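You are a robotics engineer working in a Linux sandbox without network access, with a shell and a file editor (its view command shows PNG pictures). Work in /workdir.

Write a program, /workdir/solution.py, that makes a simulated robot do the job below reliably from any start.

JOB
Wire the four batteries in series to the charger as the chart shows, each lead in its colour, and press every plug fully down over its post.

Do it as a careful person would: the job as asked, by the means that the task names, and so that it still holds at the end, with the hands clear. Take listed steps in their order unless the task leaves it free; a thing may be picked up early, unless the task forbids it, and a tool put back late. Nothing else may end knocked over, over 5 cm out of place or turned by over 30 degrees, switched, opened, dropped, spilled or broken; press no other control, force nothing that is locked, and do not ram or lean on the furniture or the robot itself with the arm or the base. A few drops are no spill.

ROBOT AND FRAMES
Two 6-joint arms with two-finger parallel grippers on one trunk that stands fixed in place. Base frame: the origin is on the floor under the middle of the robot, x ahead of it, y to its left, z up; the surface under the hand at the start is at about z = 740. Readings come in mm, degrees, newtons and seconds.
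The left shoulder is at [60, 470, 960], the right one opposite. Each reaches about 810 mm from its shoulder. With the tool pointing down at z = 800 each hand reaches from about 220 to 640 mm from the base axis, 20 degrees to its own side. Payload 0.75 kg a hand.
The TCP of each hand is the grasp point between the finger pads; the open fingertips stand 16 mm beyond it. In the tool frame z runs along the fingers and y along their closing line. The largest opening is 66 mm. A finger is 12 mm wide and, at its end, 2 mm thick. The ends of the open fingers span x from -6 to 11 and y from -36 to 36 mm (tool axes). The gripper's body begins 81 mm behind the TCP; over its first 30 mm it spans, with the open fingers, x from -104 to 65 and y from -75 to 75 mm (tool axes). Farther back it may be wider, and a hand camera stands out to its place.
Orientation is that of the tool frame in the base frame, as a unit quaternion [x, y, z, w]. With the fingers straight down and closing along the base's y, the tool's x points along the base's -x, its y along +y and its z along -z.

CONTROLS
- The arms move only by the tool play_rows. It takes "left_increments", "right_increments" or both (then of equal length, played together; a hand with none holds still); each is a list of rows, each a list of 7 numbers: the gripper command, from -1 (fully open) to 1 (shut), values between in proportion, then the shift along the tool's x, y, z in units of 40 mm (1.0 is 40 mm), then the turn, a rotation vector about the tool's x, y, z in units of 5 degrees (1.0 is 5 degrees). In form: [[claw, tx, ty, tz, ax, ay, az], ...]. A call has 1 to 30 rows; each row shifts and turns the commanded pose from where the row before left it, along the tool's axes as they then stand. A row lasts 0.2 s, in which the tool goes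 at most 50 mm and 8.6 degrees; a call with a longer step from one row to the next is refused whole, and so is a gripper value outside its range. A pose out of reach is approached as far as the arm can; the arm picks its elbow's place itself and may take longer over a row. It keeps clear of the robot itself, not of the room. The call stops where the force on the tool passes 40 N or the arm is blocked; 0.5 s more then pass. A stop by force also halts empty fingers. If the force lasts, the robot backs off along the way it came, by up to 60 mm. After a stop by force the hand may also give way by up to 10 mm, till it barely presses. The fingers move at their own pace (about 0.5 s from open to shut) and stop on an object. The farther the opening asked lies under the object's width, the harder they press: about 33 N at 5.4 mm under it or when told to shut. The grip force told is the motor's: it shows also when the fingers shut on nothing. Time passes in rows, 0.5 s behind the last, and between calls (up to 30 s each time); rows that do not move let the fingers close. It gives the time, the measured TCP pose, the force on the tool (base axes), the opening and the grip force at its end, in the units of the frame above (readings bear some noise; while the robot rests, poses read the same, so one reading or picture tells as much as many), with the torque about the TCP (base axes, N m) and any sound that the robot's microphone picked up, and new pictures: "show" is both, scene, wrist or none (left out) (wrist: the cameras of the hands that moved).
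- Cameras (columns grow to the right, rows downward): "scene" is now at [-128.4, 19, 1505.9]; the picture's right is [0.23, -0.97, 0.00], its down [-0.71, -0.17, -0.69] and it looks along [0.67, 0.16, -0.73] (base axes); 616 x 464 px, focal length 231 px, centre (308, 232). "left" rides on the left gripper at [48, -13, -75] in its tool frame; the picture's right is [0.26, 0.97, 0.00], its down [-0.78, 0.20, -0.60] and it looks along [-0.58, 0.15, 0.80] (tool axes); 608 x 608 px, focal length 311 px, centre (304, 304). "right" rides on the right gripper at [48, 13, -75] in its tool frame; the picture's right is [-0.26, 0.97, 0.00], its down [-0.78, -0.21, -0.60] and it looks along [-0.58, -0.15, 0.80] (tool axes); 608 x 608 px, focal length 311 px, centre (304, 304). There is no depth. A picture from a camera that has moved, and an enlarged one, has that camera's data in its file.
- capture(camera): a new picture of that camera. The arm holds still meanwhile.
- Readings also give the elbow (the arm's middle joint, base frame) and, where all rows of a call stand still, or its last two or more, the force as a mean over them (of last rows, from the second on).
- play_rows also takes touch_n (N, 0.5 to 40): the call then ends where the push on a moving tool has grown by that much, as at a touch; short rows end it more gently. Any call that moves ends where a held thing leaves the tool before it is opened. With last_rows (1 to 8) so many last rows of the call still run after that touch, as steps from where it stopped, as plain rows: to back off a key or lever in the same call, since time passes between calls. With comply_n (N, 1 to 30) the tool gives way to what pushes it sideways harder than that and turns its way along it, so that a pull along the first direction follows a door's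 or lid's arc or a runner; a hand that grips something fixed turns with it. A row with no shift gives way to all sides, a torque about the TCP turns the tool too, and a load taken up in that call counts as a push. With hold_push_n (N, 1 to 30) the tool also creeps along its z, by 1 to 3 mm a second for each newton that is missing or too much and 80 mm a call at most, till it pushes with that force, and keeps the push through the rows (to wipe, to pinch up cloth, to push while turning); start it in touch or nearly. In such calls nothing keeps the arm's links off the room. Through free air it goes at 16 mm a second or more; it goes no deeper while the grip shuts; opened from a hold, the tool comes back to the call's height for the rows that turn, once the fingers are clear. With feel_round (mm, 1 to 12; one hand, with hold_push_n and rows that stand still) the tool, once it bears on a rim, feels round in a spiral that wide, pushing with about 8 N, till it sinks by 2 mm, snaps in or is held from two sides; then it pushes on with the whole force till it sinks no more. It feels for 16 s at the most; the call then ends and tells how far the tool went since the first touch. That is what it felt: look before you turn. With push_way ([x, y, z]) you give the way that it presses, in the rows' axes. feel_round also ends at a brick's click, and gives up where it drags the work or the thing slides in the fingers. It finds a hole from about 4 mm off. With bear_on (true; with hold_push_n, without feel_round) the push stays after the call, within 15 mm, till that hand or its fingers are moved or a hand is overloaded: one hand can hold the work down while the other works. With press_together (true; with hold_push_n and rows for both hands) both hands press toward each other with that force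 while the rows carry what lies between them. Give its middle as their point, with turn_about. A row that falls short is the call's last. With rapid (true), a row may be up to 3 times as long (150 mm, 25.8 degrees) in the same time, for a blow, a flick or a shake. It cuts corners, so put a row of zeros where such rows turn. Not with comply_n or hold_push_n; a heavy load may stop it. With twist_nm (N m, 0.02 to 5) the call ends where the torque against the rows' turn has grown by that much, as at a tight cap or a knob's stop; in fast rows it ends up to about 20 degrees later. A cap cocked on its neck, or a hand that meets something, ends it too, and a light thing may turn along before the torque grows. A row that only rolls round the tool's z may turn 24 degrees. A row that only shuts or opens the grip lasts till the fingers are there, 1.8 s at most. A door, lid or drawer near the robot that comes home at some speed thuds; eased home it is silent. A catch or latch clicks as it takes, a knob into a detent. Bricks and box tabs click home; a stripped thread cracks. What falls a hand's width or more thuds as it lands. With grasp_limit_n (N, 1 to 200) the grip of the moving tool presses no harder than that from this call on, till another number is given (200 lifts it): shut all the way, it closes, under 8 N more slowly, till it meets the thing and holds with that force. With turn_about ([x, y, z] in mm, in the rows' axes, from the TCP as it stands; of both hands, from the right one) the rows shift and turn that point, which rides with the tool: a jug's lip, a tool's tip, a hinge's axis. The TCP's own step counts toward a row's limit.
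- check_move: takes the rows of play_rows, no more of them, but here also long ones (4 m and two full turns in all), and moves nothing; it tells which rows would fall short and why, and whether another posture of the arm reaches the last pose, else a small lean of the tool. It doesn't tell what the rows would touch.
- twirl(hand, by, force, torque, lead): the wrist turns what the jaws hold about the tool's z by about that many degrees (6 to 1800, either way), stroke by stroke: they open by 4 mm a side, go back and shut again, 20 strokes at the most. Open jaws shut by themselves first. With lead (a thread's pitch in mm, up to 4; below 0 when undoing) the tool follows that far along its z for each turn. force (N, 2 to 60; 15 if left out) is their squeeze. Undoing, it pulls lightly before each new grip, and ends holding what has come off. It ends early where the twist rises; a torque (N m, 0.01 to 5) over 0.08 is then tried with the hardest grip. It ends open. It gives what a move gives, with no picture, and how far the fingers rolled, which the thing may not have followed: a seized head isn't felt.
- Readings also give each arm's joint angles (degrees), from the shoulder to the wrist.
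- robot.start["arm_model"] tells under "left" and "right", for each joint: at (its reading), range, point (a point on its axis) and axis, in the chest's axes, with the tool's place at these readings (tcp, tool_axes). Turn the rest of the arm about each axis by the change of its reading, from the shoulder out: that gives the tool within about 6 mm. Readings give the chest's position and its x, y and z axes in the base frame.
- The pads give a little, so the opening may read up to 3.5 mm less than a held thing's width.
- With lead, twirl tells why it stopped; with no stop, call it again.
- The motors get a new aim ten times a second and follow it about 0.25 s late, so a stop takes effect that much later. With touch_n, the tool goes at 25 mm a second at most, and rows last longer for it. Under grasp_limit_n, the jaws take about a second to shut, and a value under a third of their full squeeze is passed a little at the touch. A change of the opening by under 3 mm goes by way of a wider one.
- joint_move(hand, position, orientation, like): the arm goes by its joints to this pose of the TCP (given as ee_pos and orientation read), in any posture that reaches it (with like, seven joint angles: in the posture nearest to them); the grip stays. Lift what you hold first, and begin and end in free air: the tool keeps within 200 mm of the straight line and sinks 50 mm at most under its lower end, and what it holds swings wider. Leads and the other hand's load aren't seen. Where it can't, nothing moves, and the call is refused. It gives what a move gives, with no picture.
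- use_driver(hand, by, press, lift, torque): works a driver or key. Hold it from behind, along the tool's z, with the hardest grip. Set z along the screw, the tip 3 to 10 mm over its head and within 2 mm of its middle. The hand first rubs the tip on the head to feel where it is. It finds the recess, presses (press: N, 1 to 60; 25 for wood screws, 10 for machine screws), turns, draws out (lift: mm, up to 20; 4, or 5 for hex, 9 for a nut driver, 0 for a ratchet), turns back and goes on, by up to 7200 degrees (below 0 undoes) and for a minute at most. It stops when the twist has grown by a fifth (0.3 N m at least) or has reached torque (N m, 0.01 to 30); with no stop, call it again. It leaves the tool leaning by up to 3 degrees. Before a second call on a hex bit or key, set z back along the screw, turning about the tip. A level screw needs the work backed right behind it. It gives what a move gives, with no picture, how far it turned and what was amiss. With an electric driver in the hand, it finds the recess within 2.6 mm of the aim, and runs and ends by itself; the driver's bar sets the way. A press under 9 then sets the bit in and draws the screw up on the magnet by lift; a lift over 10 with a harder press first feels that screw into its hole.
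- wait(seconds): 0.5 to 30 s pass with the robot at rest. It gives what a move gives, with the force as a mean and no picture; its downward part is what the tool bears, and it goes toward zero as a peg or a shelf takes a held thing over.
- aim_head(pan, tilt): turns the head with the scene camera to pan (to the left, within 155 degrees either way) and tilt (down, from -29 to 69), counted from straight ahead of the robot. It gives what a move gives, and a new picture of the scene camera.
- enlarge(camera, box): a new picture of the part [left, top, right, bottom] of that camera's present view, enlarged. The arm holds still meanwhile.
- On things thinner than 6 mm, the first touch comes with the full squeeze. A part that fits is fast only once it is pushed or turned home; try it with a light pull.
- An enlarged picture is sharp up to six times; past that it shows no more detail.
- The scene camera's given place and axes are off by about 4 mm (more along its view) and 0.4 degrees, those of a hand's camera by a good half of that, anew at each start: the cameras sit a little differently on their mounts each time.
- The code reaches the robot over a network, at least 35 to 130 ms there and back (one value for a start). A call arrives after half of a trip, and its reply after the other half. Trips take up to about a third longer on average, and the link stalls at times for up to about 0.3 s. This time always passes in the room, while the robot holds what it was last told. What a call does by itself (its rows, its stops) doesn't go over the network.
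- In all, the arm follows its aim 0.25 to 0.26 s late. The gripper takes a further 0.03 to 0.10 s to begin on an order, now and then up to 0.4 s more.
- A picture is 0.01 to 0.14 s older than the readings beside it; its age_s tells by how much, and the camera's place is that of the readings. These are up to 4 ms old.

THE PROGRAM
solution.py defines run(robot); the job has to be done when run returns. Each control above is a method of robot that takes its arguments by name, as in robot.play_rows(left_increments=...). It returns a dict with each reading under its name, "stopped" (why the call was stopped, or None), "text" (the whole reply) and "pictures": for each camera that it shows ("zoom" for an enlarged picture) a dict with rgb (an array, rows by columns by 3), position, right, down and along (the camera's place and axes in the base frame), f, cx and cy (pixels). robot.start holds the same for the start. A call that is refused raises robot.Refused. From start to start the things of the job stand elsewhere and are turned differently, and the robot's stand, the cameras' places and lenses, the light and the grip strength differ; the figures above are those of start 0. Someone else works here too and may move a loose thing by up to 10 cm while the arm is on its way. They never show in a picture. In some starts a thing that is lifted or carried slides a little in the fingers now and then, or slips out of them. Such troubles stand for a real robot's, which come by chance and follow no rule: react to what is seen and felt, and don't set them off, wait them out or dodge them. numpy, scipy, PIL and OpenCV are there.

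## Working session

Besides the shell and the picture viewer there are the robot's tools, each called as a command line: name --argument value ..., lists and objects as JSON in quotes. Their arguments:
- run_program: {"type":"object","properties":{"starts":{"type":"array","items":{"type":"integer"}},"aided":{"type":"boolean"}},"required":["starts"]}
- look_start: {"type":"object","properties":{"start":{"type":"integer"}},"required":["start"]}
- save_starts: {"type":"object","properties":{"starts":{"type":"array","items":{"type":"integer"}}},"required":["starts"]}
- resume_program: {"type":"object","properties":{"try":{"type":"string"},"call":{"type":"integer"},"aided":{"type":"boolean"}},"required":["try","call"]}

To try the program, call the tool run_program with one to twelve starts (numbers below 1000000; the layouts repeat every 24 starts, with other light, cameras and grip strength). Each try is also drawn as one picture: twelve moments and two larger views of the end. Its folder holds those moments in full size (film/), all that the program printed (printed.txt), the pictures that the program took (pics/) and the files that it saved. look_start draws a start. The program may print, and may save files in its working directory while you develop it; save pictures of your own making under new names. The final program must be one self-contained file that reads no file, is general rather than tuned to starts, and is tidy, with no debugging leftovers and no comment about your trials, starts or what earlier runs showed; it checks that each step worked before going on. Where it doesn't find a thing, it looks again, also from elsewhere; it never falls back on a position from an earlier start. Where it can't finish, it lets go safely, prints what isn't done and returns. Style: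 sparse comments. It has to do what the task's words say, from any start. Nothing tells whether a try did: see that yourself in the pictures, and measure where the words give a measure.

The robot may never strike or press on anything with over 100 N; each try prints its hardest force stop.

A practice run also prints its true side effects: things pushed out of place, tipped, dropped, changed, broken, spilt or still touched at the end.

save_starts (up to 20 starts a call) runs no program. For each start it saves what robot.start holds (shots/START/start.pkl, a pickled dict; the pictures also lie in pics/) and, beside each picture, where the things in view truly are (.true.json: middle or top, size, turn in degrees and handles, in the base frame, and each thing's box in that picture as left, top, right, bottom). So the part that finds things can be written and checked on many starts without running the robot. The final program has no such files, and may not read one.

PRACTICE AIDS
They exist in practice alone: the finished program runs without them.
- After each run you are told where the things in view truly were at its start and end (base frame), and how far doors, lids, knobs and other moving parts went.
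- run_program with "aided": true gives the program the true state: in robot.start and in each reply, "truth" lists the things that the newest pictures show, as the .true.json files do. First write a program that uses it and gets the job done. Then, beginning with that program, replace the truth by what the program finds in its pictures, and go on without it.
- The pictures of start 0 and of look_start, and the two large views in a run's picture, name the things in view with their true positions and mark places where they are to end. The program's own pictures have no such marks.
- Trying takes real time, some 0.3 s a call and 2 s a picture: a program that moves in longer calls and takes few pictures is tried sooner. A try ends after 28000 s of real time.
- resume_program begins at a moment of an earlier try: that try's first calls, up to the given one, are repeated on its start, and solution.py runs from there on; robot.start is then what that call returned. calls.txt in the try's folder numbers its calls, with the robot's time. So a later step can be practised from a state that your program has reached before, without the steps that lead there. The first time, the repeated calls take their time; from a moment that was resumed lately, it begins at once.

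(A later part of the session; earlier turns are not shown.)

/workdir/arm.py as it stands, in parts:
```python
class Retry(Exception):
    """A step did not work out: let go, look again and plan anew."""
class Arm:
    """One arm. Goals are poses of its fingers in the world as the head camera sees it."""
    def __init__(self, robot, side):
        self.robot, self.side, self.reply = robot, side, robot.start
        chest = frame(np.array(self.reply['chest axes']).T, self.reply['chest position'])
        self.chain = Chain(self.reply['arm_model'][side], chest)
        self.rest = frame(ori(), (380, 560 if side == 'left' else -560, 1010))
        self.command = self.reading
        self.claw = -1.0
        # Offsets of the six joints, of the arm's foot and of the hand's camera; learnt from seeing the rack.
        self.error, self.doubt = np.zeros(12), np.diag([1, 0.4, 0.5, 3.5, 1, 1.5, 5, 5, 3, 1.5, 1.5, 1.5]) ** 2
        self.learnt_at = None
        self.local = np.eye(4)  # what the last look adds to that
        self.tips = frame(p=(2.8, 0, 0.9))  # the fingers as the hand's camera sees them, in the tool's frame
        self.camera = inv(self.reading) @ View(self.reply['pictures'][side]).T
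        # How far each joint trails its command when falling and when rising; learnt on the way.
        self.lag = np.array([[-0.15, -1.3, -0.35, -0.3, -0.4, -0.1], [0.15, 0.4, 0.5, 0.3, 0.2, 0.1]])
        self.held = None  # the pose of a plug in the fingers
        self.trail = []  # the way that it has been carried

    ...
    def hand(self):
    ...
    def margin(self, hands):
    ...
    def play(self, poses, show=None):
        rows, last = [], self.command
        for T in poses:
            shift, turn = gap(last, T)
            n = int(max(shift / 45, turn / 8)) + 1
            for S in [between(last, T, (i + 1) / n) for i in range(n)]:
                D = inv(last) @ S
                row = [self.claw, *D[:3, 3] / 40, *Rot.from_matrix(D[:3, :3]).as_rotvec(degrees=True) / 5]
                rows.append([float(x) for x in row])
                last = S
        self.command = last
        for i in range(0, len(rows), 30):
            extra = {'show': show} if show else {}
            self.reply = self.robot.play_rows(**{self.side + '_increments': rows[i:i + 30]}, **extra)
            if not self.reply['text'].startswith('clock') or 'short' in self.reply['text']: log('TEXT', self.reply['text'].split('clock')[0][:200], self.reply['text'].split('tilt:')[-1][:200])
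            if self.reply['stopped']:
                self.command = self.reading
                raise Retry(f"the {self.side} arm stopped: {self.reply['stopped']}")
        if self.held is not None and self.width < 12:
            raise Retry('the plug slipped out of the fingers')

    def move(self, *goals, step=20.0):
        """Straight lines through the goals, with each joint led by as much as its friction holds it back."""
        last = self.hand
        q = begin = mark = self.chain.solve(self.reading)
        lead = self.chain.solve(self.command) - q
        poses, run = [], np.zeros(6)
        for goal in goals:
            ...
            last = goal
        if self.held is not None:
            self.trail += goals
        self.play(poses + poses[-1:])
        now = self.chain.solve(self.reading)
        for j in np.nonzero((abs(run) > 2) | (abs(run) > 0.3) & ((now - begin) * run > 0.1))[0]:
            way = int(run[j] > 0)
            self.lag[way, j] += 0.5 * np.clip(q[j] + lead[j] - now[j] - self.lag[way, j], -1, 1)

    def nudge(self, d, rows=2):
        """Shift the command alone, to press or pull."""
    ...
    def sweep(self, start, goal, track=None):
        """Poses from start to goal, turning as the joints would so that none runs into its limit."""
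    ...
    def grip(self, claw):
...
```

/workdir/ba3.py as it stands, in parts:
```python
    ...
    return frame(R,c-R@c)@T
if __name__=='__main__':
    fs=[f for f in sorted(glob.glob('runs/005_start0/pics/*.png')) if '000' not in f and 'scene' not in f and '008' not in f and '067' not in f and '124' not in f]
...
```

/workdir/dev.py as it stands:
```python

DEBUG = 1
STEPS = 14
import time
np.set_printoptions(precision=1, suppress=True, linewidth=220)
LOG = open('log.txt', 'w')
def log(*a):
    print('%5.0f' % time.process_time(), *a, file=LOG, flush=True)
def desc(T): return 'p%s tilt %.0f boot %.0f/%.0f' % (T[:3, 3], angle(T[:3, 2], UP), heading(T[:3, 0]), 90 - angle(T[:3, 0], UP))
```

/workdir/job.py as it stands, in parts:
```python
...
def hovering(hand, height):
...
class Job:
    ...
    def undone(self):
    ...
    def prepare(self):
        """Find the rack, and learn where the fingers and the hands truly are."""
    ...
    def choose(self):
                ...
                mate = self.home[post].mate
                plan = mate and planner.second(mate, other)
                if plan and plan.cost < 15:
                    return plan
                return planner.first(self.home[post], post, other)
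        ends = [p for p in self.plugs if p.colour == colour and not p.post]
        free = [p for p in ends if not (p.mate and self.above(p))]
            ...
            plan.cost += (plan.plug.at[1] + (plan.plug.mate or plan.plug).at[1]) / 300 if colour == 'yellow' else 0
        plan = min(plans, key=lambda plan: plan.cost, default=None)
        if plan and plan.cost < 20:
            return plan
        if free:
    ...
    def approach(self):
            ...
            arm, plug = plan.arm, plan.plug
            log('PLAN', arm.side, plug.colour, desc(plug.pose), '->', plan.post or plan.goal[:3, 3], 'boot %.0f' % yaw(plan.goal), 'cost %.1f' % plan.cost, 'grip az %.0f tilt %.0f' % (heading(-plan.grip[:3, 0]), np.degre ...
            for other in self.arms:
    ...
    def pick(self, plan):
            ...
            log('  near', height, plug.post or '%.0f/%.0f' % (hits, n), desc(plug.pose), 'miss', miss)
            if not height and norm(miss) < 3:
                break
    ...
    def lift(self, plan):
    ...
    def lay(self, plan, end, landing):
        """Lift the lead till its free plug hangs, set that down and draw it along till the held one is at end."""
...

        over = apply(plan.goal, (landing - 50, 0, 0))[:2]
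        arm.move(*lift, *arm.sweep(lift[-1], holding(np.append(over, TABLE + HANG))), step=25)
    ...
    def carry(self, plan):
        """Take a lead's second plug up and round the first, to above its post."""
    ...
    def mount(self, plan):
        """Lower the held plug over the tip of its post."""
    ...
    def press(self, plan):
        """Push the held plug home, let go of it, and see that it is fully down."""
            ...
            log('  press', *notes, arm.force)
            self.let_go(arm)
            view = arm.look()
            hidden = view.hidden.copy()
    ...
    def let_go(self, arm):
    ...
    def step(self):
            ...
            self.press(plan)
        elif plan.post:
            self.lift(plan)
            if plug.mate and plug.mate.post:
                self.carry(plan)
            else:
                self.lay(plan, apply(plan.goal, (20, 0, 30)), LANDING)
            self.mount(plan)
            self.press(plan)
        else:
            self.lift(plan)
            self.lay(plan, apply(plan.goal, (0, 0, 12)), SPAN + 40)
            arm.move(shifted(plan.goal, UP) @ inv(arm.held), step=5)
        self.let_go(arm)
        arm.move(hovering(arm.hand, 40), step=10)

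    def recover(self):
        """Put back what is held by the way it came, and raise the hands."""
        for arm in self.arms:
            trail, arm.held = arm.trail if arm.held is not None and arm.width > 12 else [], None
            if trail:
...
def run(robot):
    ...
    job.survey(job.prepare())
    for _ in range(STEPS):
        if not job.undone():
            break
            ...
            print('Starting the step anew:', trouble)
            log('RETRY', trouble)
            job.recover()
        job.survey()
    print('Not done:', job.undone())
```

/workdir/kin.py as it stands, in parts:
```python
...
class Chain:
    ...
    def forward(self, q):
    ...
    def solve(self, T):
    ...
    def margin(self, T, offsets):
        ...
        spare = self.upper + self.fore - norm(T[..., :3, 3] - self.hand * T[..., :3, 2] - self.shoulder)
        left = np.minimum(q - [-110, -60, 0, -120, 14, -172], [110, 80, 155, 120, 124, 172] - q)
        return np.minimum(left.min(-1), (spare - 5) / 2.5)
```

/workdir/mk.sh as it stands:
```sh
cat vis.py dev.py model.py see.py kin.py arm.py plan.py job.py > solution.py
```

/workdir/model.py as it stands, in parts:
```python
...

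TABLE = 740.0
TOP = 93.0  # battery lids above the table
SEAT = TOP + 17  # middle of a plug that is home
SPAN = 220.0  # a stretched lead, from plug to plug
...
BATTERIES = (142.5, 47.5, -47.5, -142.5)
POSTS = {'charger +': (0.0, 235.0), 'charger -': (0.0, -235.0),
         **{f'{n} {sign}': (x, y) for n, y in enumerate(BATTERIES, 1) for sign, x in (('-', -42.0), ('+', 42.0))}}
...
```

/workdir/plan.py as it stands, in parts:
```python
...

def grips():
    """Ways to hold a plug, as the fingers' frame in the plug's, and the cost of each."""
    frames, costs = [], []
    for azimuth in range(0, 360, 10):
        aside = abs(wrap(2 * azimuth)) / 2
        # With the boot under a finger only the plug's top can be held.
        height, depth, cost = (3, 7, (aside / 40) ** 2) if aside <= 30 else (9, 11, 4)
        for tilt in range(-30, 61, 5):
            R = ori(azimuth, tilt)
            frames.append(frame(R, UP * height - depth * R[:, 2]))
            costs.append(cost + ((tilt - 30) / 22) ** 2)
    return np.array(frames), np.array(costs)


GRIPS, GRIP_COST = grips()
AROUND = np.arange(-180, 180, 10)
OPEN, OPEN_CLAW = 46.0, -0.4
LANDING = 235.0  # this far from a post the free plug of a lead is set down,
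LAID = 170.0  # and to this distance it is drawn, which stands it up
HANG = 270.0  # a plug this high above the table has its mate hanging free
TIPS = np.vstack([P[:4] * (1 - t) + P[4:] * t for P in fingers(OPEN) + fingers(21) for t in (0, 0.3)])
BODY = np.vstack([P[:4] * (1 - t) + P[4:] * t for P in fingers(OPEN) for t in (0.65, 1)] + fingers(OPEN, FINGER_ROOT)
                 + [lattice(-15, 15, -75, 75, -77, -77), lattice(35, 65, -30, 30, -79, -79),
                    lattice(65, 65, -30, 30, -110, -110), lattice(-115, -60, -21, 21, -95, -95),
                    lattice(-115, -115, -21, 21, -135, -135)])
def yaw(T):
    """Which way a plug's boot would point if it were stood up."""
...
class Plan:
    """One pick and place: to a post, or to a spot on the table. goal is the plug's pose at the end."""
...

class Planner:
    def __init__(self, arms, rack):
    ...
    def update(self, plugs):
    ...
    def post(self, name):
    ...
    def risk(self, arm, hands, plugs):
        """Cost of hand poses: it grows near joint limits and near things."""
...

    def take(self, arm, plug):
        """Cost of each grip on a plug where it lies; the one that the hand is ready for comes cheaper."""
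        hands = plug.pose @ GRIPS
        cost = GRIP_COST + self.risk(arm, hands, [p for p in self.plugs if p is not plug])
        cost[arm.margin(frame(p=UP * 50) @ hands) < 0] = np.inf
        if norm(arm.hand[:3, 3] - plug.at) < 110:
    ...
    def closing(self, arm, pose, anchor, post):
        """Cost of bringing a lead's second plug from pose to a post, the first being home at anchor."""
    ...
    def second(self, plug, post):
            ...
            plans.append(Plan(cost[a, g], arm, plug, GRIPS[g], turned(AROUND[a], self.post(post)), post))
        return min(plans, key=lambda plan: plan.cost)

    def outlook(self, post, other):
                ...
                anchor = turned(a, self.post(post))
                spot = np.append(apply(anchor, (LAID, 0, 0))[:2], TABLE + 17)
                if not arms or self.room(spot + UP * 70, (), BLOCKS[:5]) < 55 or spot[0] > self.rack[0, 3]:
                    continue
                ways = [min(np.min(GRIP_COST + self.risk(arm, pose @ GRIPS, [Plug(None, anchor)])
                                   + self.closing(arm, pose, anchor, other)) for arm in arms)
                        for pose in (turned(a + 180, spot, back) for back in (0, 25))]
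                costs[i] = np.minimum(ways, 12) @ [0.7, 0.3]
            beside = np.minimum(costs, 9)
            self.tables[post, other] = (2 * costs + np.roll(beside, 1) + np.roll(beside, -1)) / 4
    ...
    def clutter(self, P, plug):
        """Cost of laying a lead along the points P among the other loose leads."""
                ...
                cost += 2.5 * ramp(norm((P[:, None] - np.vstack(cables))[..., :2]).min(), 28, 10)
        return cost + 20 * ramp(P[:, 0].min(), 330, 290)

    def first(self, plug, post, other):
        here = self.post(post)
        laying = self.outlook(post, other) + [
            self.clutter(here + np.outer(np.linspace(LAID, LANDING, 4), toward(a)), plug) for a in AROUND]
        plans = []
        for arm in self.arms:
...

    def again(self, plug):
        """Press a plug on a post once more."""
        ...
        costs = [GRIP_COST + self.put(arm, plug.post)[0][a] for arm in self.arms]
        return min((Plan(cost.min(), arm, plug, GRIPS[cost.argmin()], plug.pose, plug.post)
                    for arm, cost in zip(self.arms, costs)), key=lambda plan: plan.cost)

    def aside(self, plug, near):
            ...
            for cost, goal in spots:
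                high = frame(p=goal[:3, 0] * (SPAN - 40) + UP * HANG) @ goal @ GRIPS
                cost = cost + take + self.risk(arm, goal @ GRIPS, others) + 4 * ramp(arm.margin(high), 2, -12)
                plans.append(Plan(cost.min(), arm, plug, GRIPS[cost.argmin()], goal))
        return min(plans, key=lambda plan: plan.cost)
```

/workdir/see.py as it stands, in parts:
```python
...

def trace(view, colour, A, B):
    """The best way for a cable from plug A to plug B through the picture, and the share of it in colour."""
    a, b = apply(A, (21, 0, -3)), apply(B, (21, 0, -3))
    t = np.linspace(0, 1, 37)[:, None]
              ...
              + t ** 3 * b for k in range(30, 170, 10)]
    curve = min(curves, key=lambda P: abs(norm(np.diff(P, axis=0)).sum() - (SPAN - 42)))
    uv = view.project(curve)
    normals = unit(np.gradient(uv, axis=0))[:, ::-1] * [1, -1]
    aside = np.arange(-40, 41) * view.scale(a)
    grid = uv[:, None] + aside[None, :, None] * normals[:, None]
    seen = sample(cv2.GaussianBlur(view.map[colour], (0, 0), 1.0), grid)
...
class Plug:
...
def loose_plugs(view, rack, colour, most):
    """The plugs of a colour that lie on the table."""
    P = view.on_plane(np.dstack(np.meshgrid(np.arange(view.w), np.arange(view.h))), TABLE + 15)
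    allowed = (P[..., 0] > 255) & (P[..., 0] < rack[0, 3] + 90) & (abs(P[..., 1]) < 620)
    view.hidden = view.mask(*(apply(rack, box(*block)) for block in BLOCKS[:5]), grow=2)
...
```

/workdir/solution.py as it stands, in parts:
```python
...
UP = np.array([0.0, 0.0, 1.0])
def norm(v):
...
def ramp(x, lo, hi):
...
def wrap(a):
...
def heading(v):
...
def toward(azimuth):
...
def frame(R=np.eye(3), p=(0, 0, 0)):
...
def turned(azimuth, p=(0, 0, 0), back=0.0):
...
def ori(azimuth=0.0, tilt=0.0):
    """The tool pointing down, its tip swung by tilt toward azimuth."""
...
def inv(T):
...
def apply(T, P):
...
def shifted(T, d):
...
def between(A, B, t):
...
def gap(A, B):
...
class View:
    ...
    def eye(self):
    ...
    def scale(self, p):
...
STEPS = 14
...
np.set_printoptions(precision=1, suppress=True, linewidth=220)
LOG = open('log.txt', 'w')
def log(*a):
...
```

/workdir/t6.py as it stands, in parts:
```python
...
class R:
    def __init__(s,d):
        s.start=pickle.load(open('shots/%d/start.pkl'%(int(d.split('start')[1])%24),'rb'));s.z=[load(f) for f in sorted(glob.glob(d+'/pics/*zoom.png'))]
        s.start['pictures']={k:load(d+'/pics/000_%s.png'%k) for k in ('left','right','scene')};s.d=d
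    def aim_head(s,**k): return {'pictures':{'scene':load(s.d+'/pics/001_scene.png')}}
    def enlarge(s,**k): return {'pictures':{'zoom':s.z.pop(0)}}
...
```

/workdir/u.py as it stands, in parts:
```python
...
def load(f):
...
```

```bash
cd /workdir
python3 - <<'E'
s=open('kin.py').read()
s=s.replace('''        left = np.minimum(q - [-110, -60, 0, -120, 14, -172], [110, 80, 155, 120, 124, 172] - q)
''','''        left = np.minimum(q - [-110, -60, 4, -120, 14, -171], [110, 80, 155, 120, 122, 171] - q)
        left = np.maximum(left, left / [1, 1, 1, 12, 3, 1])  # two of these limits only keep off the straight wrist
''')
s=s.replace("(spare - 5) / 2.5)","(spare - 8) / 2.5)")
open('kin.py','w').write(s)

s=open('arm.py').read()
a=s.index("            if not self.reply['text'].startswith");b=s.index("        if self.held is not None and self.width < 12")
s=s[:a]+'''            if self.reply['stopped'] or 'out of reach' in self.reply['text']:
                self.command = self.reading
                raise Retry(f"the {self.side} arm stopped: {self.reply['stopped'] or 'out of reach'}")
'''+s[b:]
a=s.index("        last = self.hand\n        q = begin");b=s.index("        if self.held is not None:\n            self.trail")
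s=s[:a]+'''        path = [self.hand]
        for goal in goals:
            shift, turn = gap(path[-1], goal)
            n = int(max(shift / step, turn / 6.5)) + 1
            path += [between(path[-1], goal, (i + 1) / n) for i in range(n)]
        path = np.array(path)
        margins, joints = self.margin(path), self.joints(path)
        if margins.min() < 1: log('   margin', margins.min(), joints[margins.argmin()].round())
        if margins.min() < min(margins[0], 0) - 2.5 or abs(np.diff(joints, axis=0)).max() > 90:
            raise Retry(f'the {self.side} arm cannot go that way')
        small = len(goals) == 1 and shift < 8
        mark = joints[0]
        lead = self.chain.solve(self.command) - mark
        poses, run = [], np.zeros(6)
        for q in joints[1:]:
            d = q - mark
            want = np.where(d > 0, self.lag[1], self.lag[0])
            if small:
                want = np.where(d > 0, np.maximum(want, lead), np.minimum(want, lead))
            lead = lead + (want - lead) * ramp(abs(d), 0.03, 0.15)
            run = np.where(abs(d) > 0.1, np.where(d * run > 0, run + d, d), run)
            mark = np.where(abs(d) > 0.1, q, mark)
            poses.append(self.chain.forward(q + lead))
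'''+s[b:]
s=s.replace("((now - begin) * run > 0.1)","((now - joints[0]) * run > 0.1)")
s=s.replace("""            self.lag[way, j] += 0.5 * np.clip(q[j] + lead[j] - now[j] - self.lag[way, j], -1, 1)
""","""            self.lag[way, j] += 0.5 * np.clip(q[j] + lead[j] - now[j] - self.lag[way, j], -1, 1)
        if gap(self.hand, goal)[0] > 12: log('   TRAILS', self.hand[:3, 3] - goal[:3, 3], self.force)
""")
open('arm.py','w').write(s)

s=open('see.py').read()
s=s.replace('''def trace(view, colour, A, B):
    """The best way for a cable from plug A to plug B through the picture, and the share of it in colour."""
    a, b''','''def arch(A, B):
    """A smooth curve of the cable's length from plug A to plug B."""
    a, b''')
s=s.replace('''    curve = min(curves, key=lambda P: abs(norm(np.diff(P, axis=0)).sum() - (SPAN - 42)))
    uv''','''    return min(curves, key=lambda P: abs(norm(np.diff(P, axis=0)).sum() - (SPAN - 42)))


def trace(view, colour, A, B):
    """The best way for a cable from plug A to plug B through the picture, and the share of it in colour."""
    curve = arch(A, B)
    uv''')
s=s.replace("view.scale(a)\n    grid","view.scale(curve[0])\n    grid")
open('see.py','w').write(s)

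s=open('plan.py').read()
a=s.index("def grips");b=s.index("AROUND =")
s=s[:a]+'''def grips():
    """Ways to hold a plug, as the fingers' frame in the plug's, and the cost of each.

    Third comes how the plug leans, with each grip, when it is set down on the table.
    """
    frames, costs, leans = [], [], []
    for azimuth in range(0, 360, 10):
        aside = abs(wrap(2 * azimuth)) / 2
        # With the boot under a finger only the plug's top can be held.
        height, depth, cost = (3, 7, (aside / 40) ** 2) if aside <= 30 else (9, 11, 3)
        for tilt in range(-50, 66, 5):
            R = ori(azimuth, tilt)
            frames.append(frame(R, UP * height - depth * R[:, 2]))
            costs.append(cost + min(((tilt - 30) / 22) ** 2, 2 + abs(tilt - 30) / 30))
            lean = np.clip(tilt - np.clip(tilt, -22, 35), -22, 22)
            leans.append(frame(Rot.from_rotvec(lean * R[:, 1], degrees=True).as_matrix(), UP * (1 + abs(lean) / 7)))
    return np.array(frames), np.array(costs), np.array(leans)


GRIPS, GRIP_COST, LEANS = grips()
'''+s[b:]
s=s.replace("LAID = 170.0  # and to this distance it is drawn, which stands it up","LAID = 168.0  # and to this distance it is drawn, where it can stand upright")
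s=s.replace('''    def take(self''','''    def grasp(self, arm, pose, others, anchor=None):
        """Cost of each grip on a plug on the table, whose cable may rise to an anchor."""
        hands = pose @ GRIPS
        cost = GRIP_COST + self.risk(arm, hands, others)
        if anchor is not None:
            ok = np.isfinite(cost)
            cable = (arch(pose, anchor)[2:] - hands[ok, None, :3, 3]) @ hands[ok, :3, :3]
            cost[ok] += 4 * ramp(norm(cable[:, :, None] - BODY).min((1, 2)), 22, 10)
        return cost

    def take(self''')
s=s.replace('''        cost = GRIP_COST + self.risk(arm, hands, [p for p in self.plugs if p is not plug])
''','''        anchor = plug.mate.pose if plug.mate and plug.mate.post else None
        cost = self.grasp(arm, plug.pose, [p for p in self.plugs if p is not plug], anchor)
''')
s=s.replace('''                ways = [min(np.min(GRIP_COST + self.risk(arm, pose @ GRIPS, [Plug(None, anchor)])
                                   + self.closing(arm, pose, anchor, other)) for arm in arms)
                        for pose in (turned(a + 180, spot, back) for back in (0, 25))]
                costs[i] = np.minimum(ways, 12) @ [0.7, 0.3]
''','''                pose = turned(a + 180, spot)
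                costs[i] = min(np.min(self.grasp(arm, pose, [Plug(None, anchor)], anchor)
                                      + self.closing(arm, pose, anchor, other)) for arm in arms)
''')
s=s.replace("TABLE + 17)\n                if not arms","TABLE + 15)\n                if not arms")
s=s.replace('''        laying = self.outlook(post, other) + [
            self.clutter(here + np.outer(np.linspace(LAID, LANDING, 4), toward(a)), plug) for a in AROUND]
''','''        draws = [np.outer(np.linspace(LAID, self.landing(post, a), 4), toward(a)) for a in AROUND]
        laying = self.outlook(post, other) + [self.clutter(here + P, plug) + (LANDING - norm(P[-1])) / 25 for P in draws]
''')
s=s.replace('''    def first(self''','''    def landing(self, post, azimuth):
        """How far from the post the free plug is set down: less than usual toward the table's edge."""
        return np.clip((self.post(post)[0] - EDGE - 45) / max(-toward(azimuth)[0], 0.1), LAID + 20, LANDING)

    def first(self''')
s=s.replace("20 * ramp(P[:, 0].min(), 330, 290)","20 * ramp(P[:, 0].min() - EDGE, 45, 10)")
s=s.replace('''    def again(self''','''    def stand(self, plug, other):
        """Stand a lead's free plug upright, where it can be taken on to the other post."""
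        anchor, plans = plug.mate, []
        others = [p for p in self.plugs if p is not plug]
        for arm in self.arms:
            take = self.take(arm, plug)
            g = np.nonzero(take < 14)[0]
            for a, outlook in zip(AROUND, self.outlook(anchor.post, other)):
                astray = abs(wrap(a - yaw(anchor.pose)))
                if not len(g) or astray > 35 or outlook > 12:
                    continue
                spot = np.append((anchor.at + LAID * toward(a))[:2], TABLE + 15)
                for twist in (-20, 0, 20):
                    goals = turned(a + 180 + twist, spot) @ LEANS[g]
                    turn = abs(arm.joints(goals @ GRIPS[g]) - arm.joints(plug.pose @ GRIPS[g])).max(1)
                    cost = (take[g] + self.risk(arm, goals @ GRIPS[g], others) + 20 * ramp(turn, 110, 190) + outlook
                            + self.clutter(spot[None], plug) + (astray / 25) ** 2 + abs(twist) / 20)
                    plans.append(Plan(cost.min(), arm, plug, GRIPS[g[cost.argmin()]], goals[cost.argmin()]))
        return cheapest(plans)

    def again(self''')
s=s.replace("return min(plans, key=lambda plan: plan.cost)","return cheapest(plans)")
s=s.replace('''        return min((Plan(cost.min(), arm, plug, GRIPS[cost.argmin()], plug.pose, plug.post)
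                    for arm, cost in zip(self.arms, costs)), key=lambda plan: plan.cost)''','''        return cheapest(Plan(cost.min(), arm, plug, GRIPS[cost.argmin()], plug.pose, plug.post)
                        for arm, cost in zip(self.arms, costs))''')
s=s.replace('''class Planner:''','''def cheapest(plans):
    return min(plans, key=lambda plan: plan.cost, default=Plan(np.inf, None, None, None, None))


class Planner:''')
s=s.replace('''                high = frame(p=goal[:3, 0] * (SPAN - 40) + UP * HANG) @ goal @ GRIPS
                cost = cost + take + self.risk(arm, goal @ GRIPS, others) + 4 * ramp(arm.margin(high), 2, -12)
                plans.append(Plan(cost.min(), arm, plug, GRIPS[cost.argmin()], goal))''','''                hands = goal @ LEANS @ GRIPS
                high = frame(p=goal[:3, 0] * (SPAN - 10) + UP * HANG) @ hands
                cost = cost + take + self.risk(arm, hands, others) + 4 * ramp(arm.margin(high), 2, -12)
                plans.append(Plan(cost.min(), arm, plug, GRIPS[cost.argmin()], goal @ LEANS[cost.argmin()]))''')
open('plan.py','w').write(s)

s=open('model.py').read()
s=s.replace("TABLE = 740.0\n","TABLE = 740.0\nEDGE = 280.0  # x of the table's front edge\n")
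open('model.py','w').write(s)

s=open('job.py').read()
s=s.replace('''                plan = mate and planner.second(mate, other)
                if plan and plan.cost < 15:
                    return plan
                return planner.first(self.home[post], post, other)
''','''                plan = planner.second(mate, other) if mate else cheapest([])
                if mate and plan.cost > 7:
                    stand = planner.stand(mate, other)
                    log('  second %.1f stand %.1f' % (plan.cost, stand.cost))
                    if stand.cost < 20 and (plan.cost > 14 or mate.pose[2, 2] < 0.5):
                        return stand
                return plan if plan.cost < 15 else planner.first(self.home[post], post, other)
''')
s=s.replace('''        plan = min(plans, key=lambda plan: plan.cost, default=None)
        if plan and plan.cost < 20:''','''        plan = cheapest(plans)
        if plan.cost < 20:''')
s=s.replace('''        plan = min(plans, key=lambda plan: plan.cost, default=None)
        if not plan or plan.cost == np.inf:''','''        plan = cheapest(plans)
        if plan.cost == np.inf:''')
s=s.replace("over = apply(plan.goal, (landing - 50, 0, 0))[:2]","over = (plan.goal[:3, 3] + toward(yaw(plan.goal)) * (landing - 50))[:2]")
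a=s.index("        elif plan.post:\n            self.lift");b=s.index("        self.let_go(arm)\n        arm.move(hovering(arm.hand, 40)")
s=s[:a]+'''        else:
            self.lift(plan)
            anchored = plug.mate and plug.mate.post
            if plan.post and anchored:
                self.carry(plan)
            elif plan.post:
                self.lay(plan, apply(plan.goal, (20, 0, 30)), self.planner.landing(plan.post, yaw(plan.goal)))
            elif anchored:
                arm.move(*arm.sweep(arm.hand, shifted(plan.goal, UP * 30) @ inv(arm.held)))
            else:
                self.lay(plan, plan.goal[:3, 3] + UP * 20, SPAN + 40)
            if plan.post:
                self.mount(plan)
                self.press(plan)
            else:
                arm.move(shifted(plan.goal, UP * 8) @ inv(arm.held), step=8)
                arm.move(plan.goal @ inv(arm.held), step=4)
'''+s[b:]
s=s.replace("""            if not height and norm(miss) < 3:""","""            if not height and norm(miss * [1, 0.5, 1]) < 3:""")
s=s.replace("""    for _ in range(STEPS):
        if not job.undone():""","""    troubles = 0
    for _ in range(STEPS):
        if not job.undone() or troubles > 3:""").replace("""            log('RETRY', trouble)
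""","""            log('RETRY', trouble)
            troubles += 1
""")
open('job.py','w').write(s)
E
cat > t9.py <<'E'
import sys,glob,pickle,os
from u import load
exec(compile(open('solution.py').read().replace("open('log.txt', 'w')","None"),'solution.py','exec'))
def log(*a): print('%5.1f'%time.process_time(),*a)
class R:
    def __init__(s,d):
        s.start=pickle.load(open('shots/%d/start.pkl'%(int(d.split('start')[1])%24),'rb'));s.z=[load(f) for f in sorted(glob.glob(d+'/pics/*zoom.png'))]
        s.start['pictures']={k:load(d+'/pics/000_%s.png'%k) for k in ('left','right','scene')};s.d=d
    def aim_head(s,**k): return {'pictures':{'scene':load(s.d+'/pics/001_scene.png')}}
    def enlarge(s,**k): return {'pictures':{'zoom':s.z.pop(0)}}
Arm.park=lambda s:None
def show(tag,plan):
    if not plan.arm: return log(tag,'none')
    arm,plug=plan.arm,plan.plug
    log(tag, arm.side, '->', plan.post or plan.goal[:3, 3], 'boot %.0f' % yaw(plan.goal), 'cost %.1f' % plan.cost, 'grip az %.0f tilt %.0f' % (heading(-plan.grip[:3, 0]), np.degrees(np.arcsin(-plan.grip[2, 0]))), arm.joints(plug.pose @ plan.grip).round(), arm.joints(plan.goal @ plan.grip).round())
if __name__=='__main__':
  j=Job(R('runs/013_start26'));L=log;log=lambda *a:None;j.prepare();log=L
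  for a in j.arms: a.error[:]=0;a.local=np.eye(4)
  P=j.planner
  for (a,b,az) in (('4 -','charger -',-120),('charger -','4 -',170),('3 -','4 +',-130),('2 -','3 +',-140),('1 -','2 +',-150),('charger +','1 +',-175),('charger +','1 +',110)):
    A=Plug('red',turned(az,P.post(a)),a)
    o=None
    for roll in (0,90,-90):
        B=Plug('red',turned(az+180,np.append((A.at+170*toward(az))[:2],755 if not roll else 751),36 if roll else 0)@frame(Rot.from_euler('x',roll,degrees=True).as_matrix()))
        A.mate,B.mate=B,A;P.update([A,B])
        if o is None: o=P.outlook(a,b);log(a,b,{int(x):round(float(y),1) for x,y in zip(AROUND,o) if y<9})
        show('  %d second'%roll,P.second(B,b))
        if roll: show('  %d stand '%roll,P.stand(B,b))
E
sh mk.sh; python3 t9.py
```

```text
  7.2 4 - charger - {-180: 1.3, -170: 1.3, -160: 1.3, -150: 1.3, -140: 1.3, -130: 1.3, -120: 1.3, -110: 1.4, -100: 1.5, -90: 3.4, 120: 4.9, 130: 2.3, 140: 1.4, 150: 1.3, 160: 1.3, 170: 1.3}
  7.8   0 second right -> charger - boot 170 cost 1.3 grip az -0 tilt 5 [ 25.  40.  99.   5.  37. -39.] [  24.   59.   42.    3.   83. -146.]
  7.9   90 second right -> charger - boot -180 cost 11.2 grip az -120 tilt 50 [11. 61. 71. 29. 80. 25.] [  13.   40.   91.   76.   35. -108.]
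  7.9   90 stand  right -> [ 426.  -290.3  758.1] boot 60 cost 8.0 grip az -120 tilt 50 [11. 61. 71. 29. 80. 25.] [ 42.  47.  93. -42.  57. 131.]
  7.9   -90 second right -> charger - boot 170 cost 8.7 grip az -50 tilt -40 [ 51.  48. 108. -76.  52. 144.] [ 40.  60.  48. -40.  82. -71.]
  8.0   -90 stand  right -> [ 381.3 -252.8  758.1] boot 40 cost 7.4 grip az 130 tilt 50 [ 47.  45. 107. -67.  44. -48.] [  24.   55.   76.   19.   80. -154.]
 11.7 charger - 4 - {-180: 1.3, -170: 1.5, -160: 2.0, -150: 2.3, -140: 2.4, -130: 2.4, -120: 2.4, -110: 2.4, -100: 4.0, 140: 3.7, 150: 1.6, 160: 1.4, 170: 1.3}
 11.9   0 second right -> 4 - boot -120 cost 1.3 grip az 180 tilt 5 [  37.   45.   90.    5.   48. -136.] [ 35.  55.  49.   2.  71. -25.]
 11.9   90 second right -> 4 - boot -110 cost 9.1 grip az 50 tilt -40 [  17.   46.  115.   97.   45. -150.] [22. 62. 44. 40. 83. 73.]
 12.0   90 stand  right -> [ 386.7 -266.4  758.1] boot 30 cost 8.6 grip az -130 tilt 50 [ 20.  43. 113.  84.  36.  45.] [ 43.  54.  78. -21.  78. 152.]
 12.0   -90 second right -> 4 - boot -120 cost 6.5 grip az 130 tilt 50 [ 48.  70.  52. -17.  95. -29.] [ 46.  39.  93. -82.  27. 106.]
 12.0   -90 stand  right -> [ 386.7 -208.   758.1] boot -10 cost 7.0 grip az 130 tilt 50 [ 48.  70.  52. -17.  95. -29.] [  23.   47.   93.   44.   55. -128.]
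 14.2 3 - 4 + {-180: 4.1, -170: 4.0, -160: 4.0, -150: 4.0, -140: 4.1, -130: 4.4, -120: 5.6, 130: 8.0, 140: 5.8, 150: 4.6, 160: 4.5, 170: 4.3}
 14.3   0 second right -> 4 + boot -170 cost 3.9 grip az -150 tilt 20 [ 45.  57.  68. -12.  72. 151.] [ 30.  60.  42.   4.  58. -11.]
 14.4   90 second right -> 4 + boot 120 cost 16.7 grip az -120 tilt 65 [27. 52. 82. 31. 55. 46.] [ 43.  53.  77. -99.  39. 124.]
 14.4   90 stand  right -> [ 381.2 -157.8  759.1] boot 40 cost 16.6 grip az -120 tilt 65 [27. 52. 82. 31. 55. 46.] [ 57.  67.  54. -28.  93. 144.]
 14.4   -90 second right -> 4 + boot -150 cost 9.0 grip az -50 tilt -40 [ 62.  60.  79. -52.  69. 132.] [ 43.  60.  48. -42.  59. -99.]
 14.5   -90 stand  right -> [ 352.  -107.2  758.1] boot 20 cost 10.9 grip az 130 tilt 50 [ 59.  56.  81. -45.  63. -54.] [  38.   58.   70.   34.   71. -129.]
 17.3 2 - 3 + {-180: 6.9, -170: 5.4, -160: 4.7, -150: 4.5, -140: 4.2, -130: 3.9, -120: 5.1, 170: 8.5}
 17.5   0 second right -> 3 + boot 140 cost 4.3 grip az -90 tilt 35 [ 64.  69.  48. -32.  81. 124.] [ 36.  62.  41.  12.  43. -20.]
 17.5   90 second right -> 3 + boot 140 cost 13.6 grip az 60 tilt -50 [  36.   60.   71.   50.   58. -127.] [  44.   57.   59.  -49.   24. -117.]
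 17.5   90 stand  right -> [401.7 -83.5 759.1] boot 50 cost 16.8 grip az 60 tilt -50 [  36.   60.   71.   50.   58. -127.] [ 57.  71.  40. -22.  87. -48.]
 17.5   -90 second left -> 3 + boot -140 cost 12.2 grip az 120 tilt 55 [-64.  60.  70.  37.  21. 136.] [-51.  76.  24.  43.  38. -56.]
 17.6   -90 stand  right -> [351.9 -12.2 758.1] boot 20 cost 12.0 grip az 120 tilt 50 [ 67.  71.  48. -38.  80. -47.] [  45.   65.   54.   38.   69. -111.]
 21.0 1 - 2 + {-180: 4.2, -170: 4.2, -160: 4.4, -150: 5.0, -140: 5.8, -130: 6.7, -120: 7.5, 90: 7.2, 100: 6.6, 110: 6.4, 120: 6.3, 130: 6.4, 140: 6.2, 150: 5.6, 160: 5.0, 170: 4.4}
 21.2   0 second left -> 2 + boot 160 cost 4.9 grip az 180 tilt 35 [-41.  66.  54. -34.  75. 122.] [-42.  66.  36.  17.  47. -31.]
 21.2   90 second right -> 2 + boot -180 cost 7.3 grip az -130 tilt 50 [46. 73. 45. 46. 62. 86.] [ 42.  71.  31.  12.  29. -16.]
 21.2   90 stand  right -> [341.6 140.2 759.1] boot -20 cost inf grip az 50 tilt -50 [ 47.  73.  44.  45.  62. -94.] [ 61.  91.   0.  15. 113.  34.]
 21.2   -90 second left -> 2 + boot -180 cost inf grip az -0 tilt -50 [-34.  62.  88. -93.  57.  81.] [-49.  67.  42.  52.  47. 102.]
 21.3   -90 stand  left -> [341.6 140.2 759.1] boot -20 cost 18.5 grip az 130 tilt 65 [ -51.   46.   93.  -26.   18. -148.] [ -54.   73.   41.   11.  107. -165.]
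 24.2 charger + 1 + {-180: 3.4, -170: 3.6, -160: 4.3, -150: 5.3, -140: 6.5, 90: 4.7, 100: 3.3, 110: 3.5, 120: 4.0, 130: 4.3, 140: 4.3, 150: 4.0, 160: 3.6, 170: 3.4}
 24.4   0 second left -> 1 + boot 140 cost 3.2 grip az -150 tilt 25 [-27.  49.  86. -26.  60. 134.] [-35.  58.  47.  13.  52. -31.]
 24.4   90 second left -> 1 + boot 140 cost 8.8 grip az -130 tilt 50 [-49.  67.  58.  20.  91.  31.] [-44.  55.  62.  59.  46. -91.]
 24.4   90 stand  left -> [383.4 232.8 758.1] boot -0 cost 8.9 grip az -130 tilt 50 [-49.  67.  58.  20.  91.  31.] [-20.  48.  91. -38.  61. 134.]
 24.5   -90 second left -> 1 + boot 170 cost 8.7 grip az -50 tilt -40 [-15.  47. 113. -88.  47. 148.] [ -24.   52.   64.  -39.   37. -118.]
 24.5   -90 stand  left -> [393.6 290.3 758.1] boot -20 cost 10.1 grip az 130 tilt 50 [-18.  43. 112. -77.  39. -46.] [ -38.   54.   77.   18.   80. -156.]
 27.5 charger + 1 + {-180: 3.4, -170: 3.6, -160: 4.3, -150: 5.3, -140: 6.5, 90: 4.7, 100: 3.3, 110: 3.5, 120: 4.0, 130: 4.3, 140: 4.3, 150: 4.0, 160: 3.6, 170: 3.4}
 27.6   0 second left -> 1 + boot 70 cost 3.1 grip az -150 tilt 30 [ -16.   64.   58.   12.   86. -159.] [-24.  63.  40. -28.  62.  66.]
 27.6   90 second left -> 1 + boot 110 cost 11.1 grip az 50 tilt -40 [ -27.   46.  116.  114.   40. -153.] [-35.  49.  70.  24.  24. 147.]
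 27.7   90 stand  left -> [443.4 361.5 758.1] boot -30 cost 12.4 grip az -130 tilt 50 [-25.  43. 113.  98.  30.  45.] [ -8.  58.  69. -16.  85. 158.]
 27.7   -90 second left -> 1 + boot 130 cost 11.3 grip az 130 tilt 55 [ -4.  73.  42. -11.  98. -24.] [-16.  73.  29. -56.  78.  97.]
 27.7   -90 stand  left -> [522.3 398.2 758.9] boot -80 cost 10.7 grip az 130 tilt 55 [ -4.  73.  42. -11.  98. -24.] [ -22.   47.   92.   53.   43. -114.]
```

```bash
cd /workdir && python3 - <<'E'
s=open('job.py').read()
a=s.index("                if mate and plan.cost > 7:");b=s.index("        ends = [p for p in self.plugs")
s=s[:a]+'''                if mate and plan.cost > 11:
                    stand = planner.stand(mate, other)
                    log('  second %.1f stand %.1f' % (plan.cost, stand.cost))
                    if stand.cost < min(plan.cost + 2, 20):
                        return stand
                return plan if plan.cost < 17 else planner.first(self.home[post], post, other)
'''+s[b:]
open('job.py','w').write(s)
E
sed -i 's/STEPS = 14/STEPS = 18/' dev.py; sh mk.sh
```

```text
(no output)
```

run_program --starts '[26,29,38]'

```text
start 26: the program ran to its end; ended at 490 s after 342 calls; force stops 0; side effects: none; picture: runs/021_start26/film.png
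truly, at the start (base frame, mm): red lead middle [447.0, 259.0, 746.0]; red plug middle [448.0, 365.0, 755.0], turned -93.0 degrees; red plug middle [437.0, 154.0, 755.0], turned 87.0 degrees; yellow lead middle [318.0, 140.0, 746.0]; yellow plug middle [334.0, 244.0, 755.0], turned -96.0 degrees; yellow plug middle [310.0, 35.0, 755.0], turned 84.0 degrees; yellow lead middle [419.0, 45.0, 746.0]; yellow plug middle [392.0, 147.0, 755.0], turned -77.0 degrees; yellow plug middle [438.0, -59.0, 755.0], turned 103.0 degrees; yellow lead middle [370.0, -77.0, 746.0]; yellow plug middle [376.0, 28.0, 755.0], turned -91.0 degrees; yellow plug middle [374.0, -183.0, 755.0], turned 89.0 degrees; black lead middle [449.0, -339.0, 746.0]; black plug middle [384.0, -256.0, 755.0], turned -55.0 degrees; black plug middle [506.0, -428.0, 755.0], turned 125.0 degrees
truly, at the end (base frame, mm): red lead middle [447.0, 259.0, 746.0]; red plug middle [448.0, 365.0, 755.0], turned -93.0 degrees; red plug middle [437.0, 154.0, 755.0], turned 87.0 degrees; yellow lead middle [318.0, 140.0, 746.0]; yellow plug middle [334.0, 244.0, 755.0], turned -96.0 degrees; yellow plug middle [310.0, 35.0, 755.0], turned 84.0 degrees; yellow lead middle [419.0, 45.0, 746.0]; yellow plug middle [392.0, 147.0, 755.0], turned -77.0 degrees; yellow plug middle [438.0, -59.0, 755.0], turned 103.0 degrees; yellow lead middle [477.0, -122.0, 835.0]; yellow plug middle [429.0, -169.0, 755.0], turned 8.0 degrees; yellow plug middle [520.0, -53.0, 859.0], turned -126.0 degrees; black lead middle [504.0, -242.0, 832.0]; black plug middle [512.0, -157.0, 853.0], turned -102.0 degrees; black plug middle [552.0, -248.0, 850.0], turned -141.0 degrees
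Starting the step anew: the yellow plug did not stay on 3 -
Starting the step anew: the yellow plug did not stay on 3 -
Starting the step anew: the yellow plug did not stay on 3 -
Starting the step anew: the yellow plug did not stay on 3 -
Not done: ['3 -', '4 +', '2 -', '3 +', '1 -', '2 +', 'charger +', '1 +']

start 29: the program ran to its end; ended at 864 s after 501 calls; force stops 0; side effects: none; picture: runs/021_start29/film.png
truly, at the start (base frame, mm): red lead middle [447.0, 306.0, 746.0]; red plug middle [472.0, 408.0, 755.0], turned -107.0 degrees; red plug middle [411.0, 206.0, 755.0], turned 73.0 degrees; yellow lead middle [358.0, 156.0, 746.0]; yellow plug middle [339.0, 259.0, 755.0], turned -77.0 degrees; yellow plug middle [386.0, 54.0, 755.0], turned 103.0 degrees; yellow lead middle [409.0, 33.0, 746.0]; yellow plug middle [382.0, 135.0, 755.0], turned -78.0 degrees; yellow plug middle [428.0, -71.0, 755.0], turned 103.0 degrees; yellow lead middle [358.0, -176.0, 746.0]; yellow plug middle [384.0, -73.0, 755.0], turned -102.0 degrees; yellow plug middle [342.0, -280.0, 755.0], turned 79.0 degrees; black lead middle [331.0, -266.0, 745.0]; black plug middle [322.0, -161.0, 755.0], turned -89.0 degrees; black plug middle [330.0, -371.0, 755.0], turned 93.0 degrees
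truly, at the end (base frame, mm): red lead middle [447.0, 306.0, 746.0]; red plug middle [472.0, 408.0, 755.0], turned -107.0 degrees; red plug middle [411.0, 206.0, 755.0], turned 73.0 degrees; yellow lead middle [481.0, -9.0, 836.0]; yellow plug middle [517.0, 52.0, 856.0], turned -106.0 degrees; yellow plug middle [447.0, 1.0, 754.0], turned -82.0 degrees; yellow lead middle [468.0, 21.0, 831.0]; yellow plug middle [517.0, 84.0, 839.0], turned 180.0 degrees; yellow plug middle [458.0, -28.0, 755.0], turned 87.0 degrees; yellow lead middle [504.0, -121.0, 841.0]; yellow plug middle [593.0, -152.0, 850.0], turned 178.0 degrees; yellow plug middle [509.0, -60.0, 852.0], turned -149.0 degrees; black lead middle [526.0, -191.0, 841.0]; black plug middle [512.0, -157.0, 850.0], turned -101.0 degrees; black plug middle [551.0, -243.0, 852.0], turned 159.0 degrees
Starting the step anew: the rack is not in sight
Starting the step anew: the right arm cannot go that way
Starting the step anew: the yellow plug did not stay on 2 -
Starting the step anew: the right arm cannot go that way
Not done: ['2 -', '3 +', '1 -', '2 +', 'charger +', '1 +']

start 38: the program ran to its end; ended at 466 s after 294 calls; force stops 0; side effects: none; picture: runs/021_start38/film.png
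truly, at the start (base frame, mm): red lead middle [401.0, 248.0, 746.0]; red plug middle [358.0, 344.0, 755.0], turned -69.0 degrees; red plug middle [435.0, 148.0, 755.0], turned 111.0 degrees; yellow lead middle [355.0, 146.0, 746.0]; yellow plug middle [390.0, 246.0, 755.0], turned -107.0 degrees; yellow plug middle [328.0, 44.0, 755.0], turned 73.0 degrees; yellow lead middle [406.0, -69.0, 746.0]; yellow plug middle [413.0, 36.0, 755.0], turned -96.0 degrees; yellow plug middle [390.0, -174.0, 755.0], turned 84.0 degrees; yellow lead middle [352.0, -153.0, 746.0]; yellow plug middle [327.0, -51.0, 755.0], turned -74.0 degrees; yellow plug middle [387.0, -253.0, 755.0], turned 106.0 degrees; black lead middle [473.0, -276.0, 746.0]; black plug middle [450.0, -173.0, 755.0], turned -80.0 degrees; black plug middle [486.0, -381.0, 755.0], turned 100.0 degrees
truly, at the end (base frame, mm): red lead middle [401.0, 248.0, 746.0]; red plug middle [358.0, 344.0, 755.0], turned -69.0 degrees; red plug middle [435.0, 148.0, 755.0], turned 111.0 degrees; yellow lead middle [355.0, 146.0, 746.0]; yellow plug middle [390.0, 246.0, 755.0], turned -107.0 degrees; yellow plug middle [328.0, 44.0, 755.0], turned 73.0 degrees; yellow lead middle [406.0, -69.0, 746.0]; yellow plug middle [413.0, 36.0, 755.0], turned -96.0 degrees; yellow plug middle [390.0, -174.0, 755.0], turned 84.0 degrees; yellow lead middle [440.0, -52.0, 836.0]; yellow plug middle [521.0, -56.0, 859.0], turned 176.0 degrees; yellow plug middle [381.0, -74.0, 755.0], turned 57.0 degrees; black lead middle [500.0, -209.0, 823.0]; black plug middle [552.0, -242.0, 853.0], turned 145.0 degrees; black plug middle [512.0, -157.0, 850.0], turned -104.0 degrees
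Starting the step anew: the right arm stopped: out of reach
Starting the step anew: the yellow plug did not stay on 3 -
Starting the step anew: the yellow plug did not stay on 3 -
Starting the step anew: the yellow plug did not stay on 3 -
Not done: ['3 -', '4 +', '2 -', '3 +', '1 -', '2 +', 'charger +', '1 +']
```

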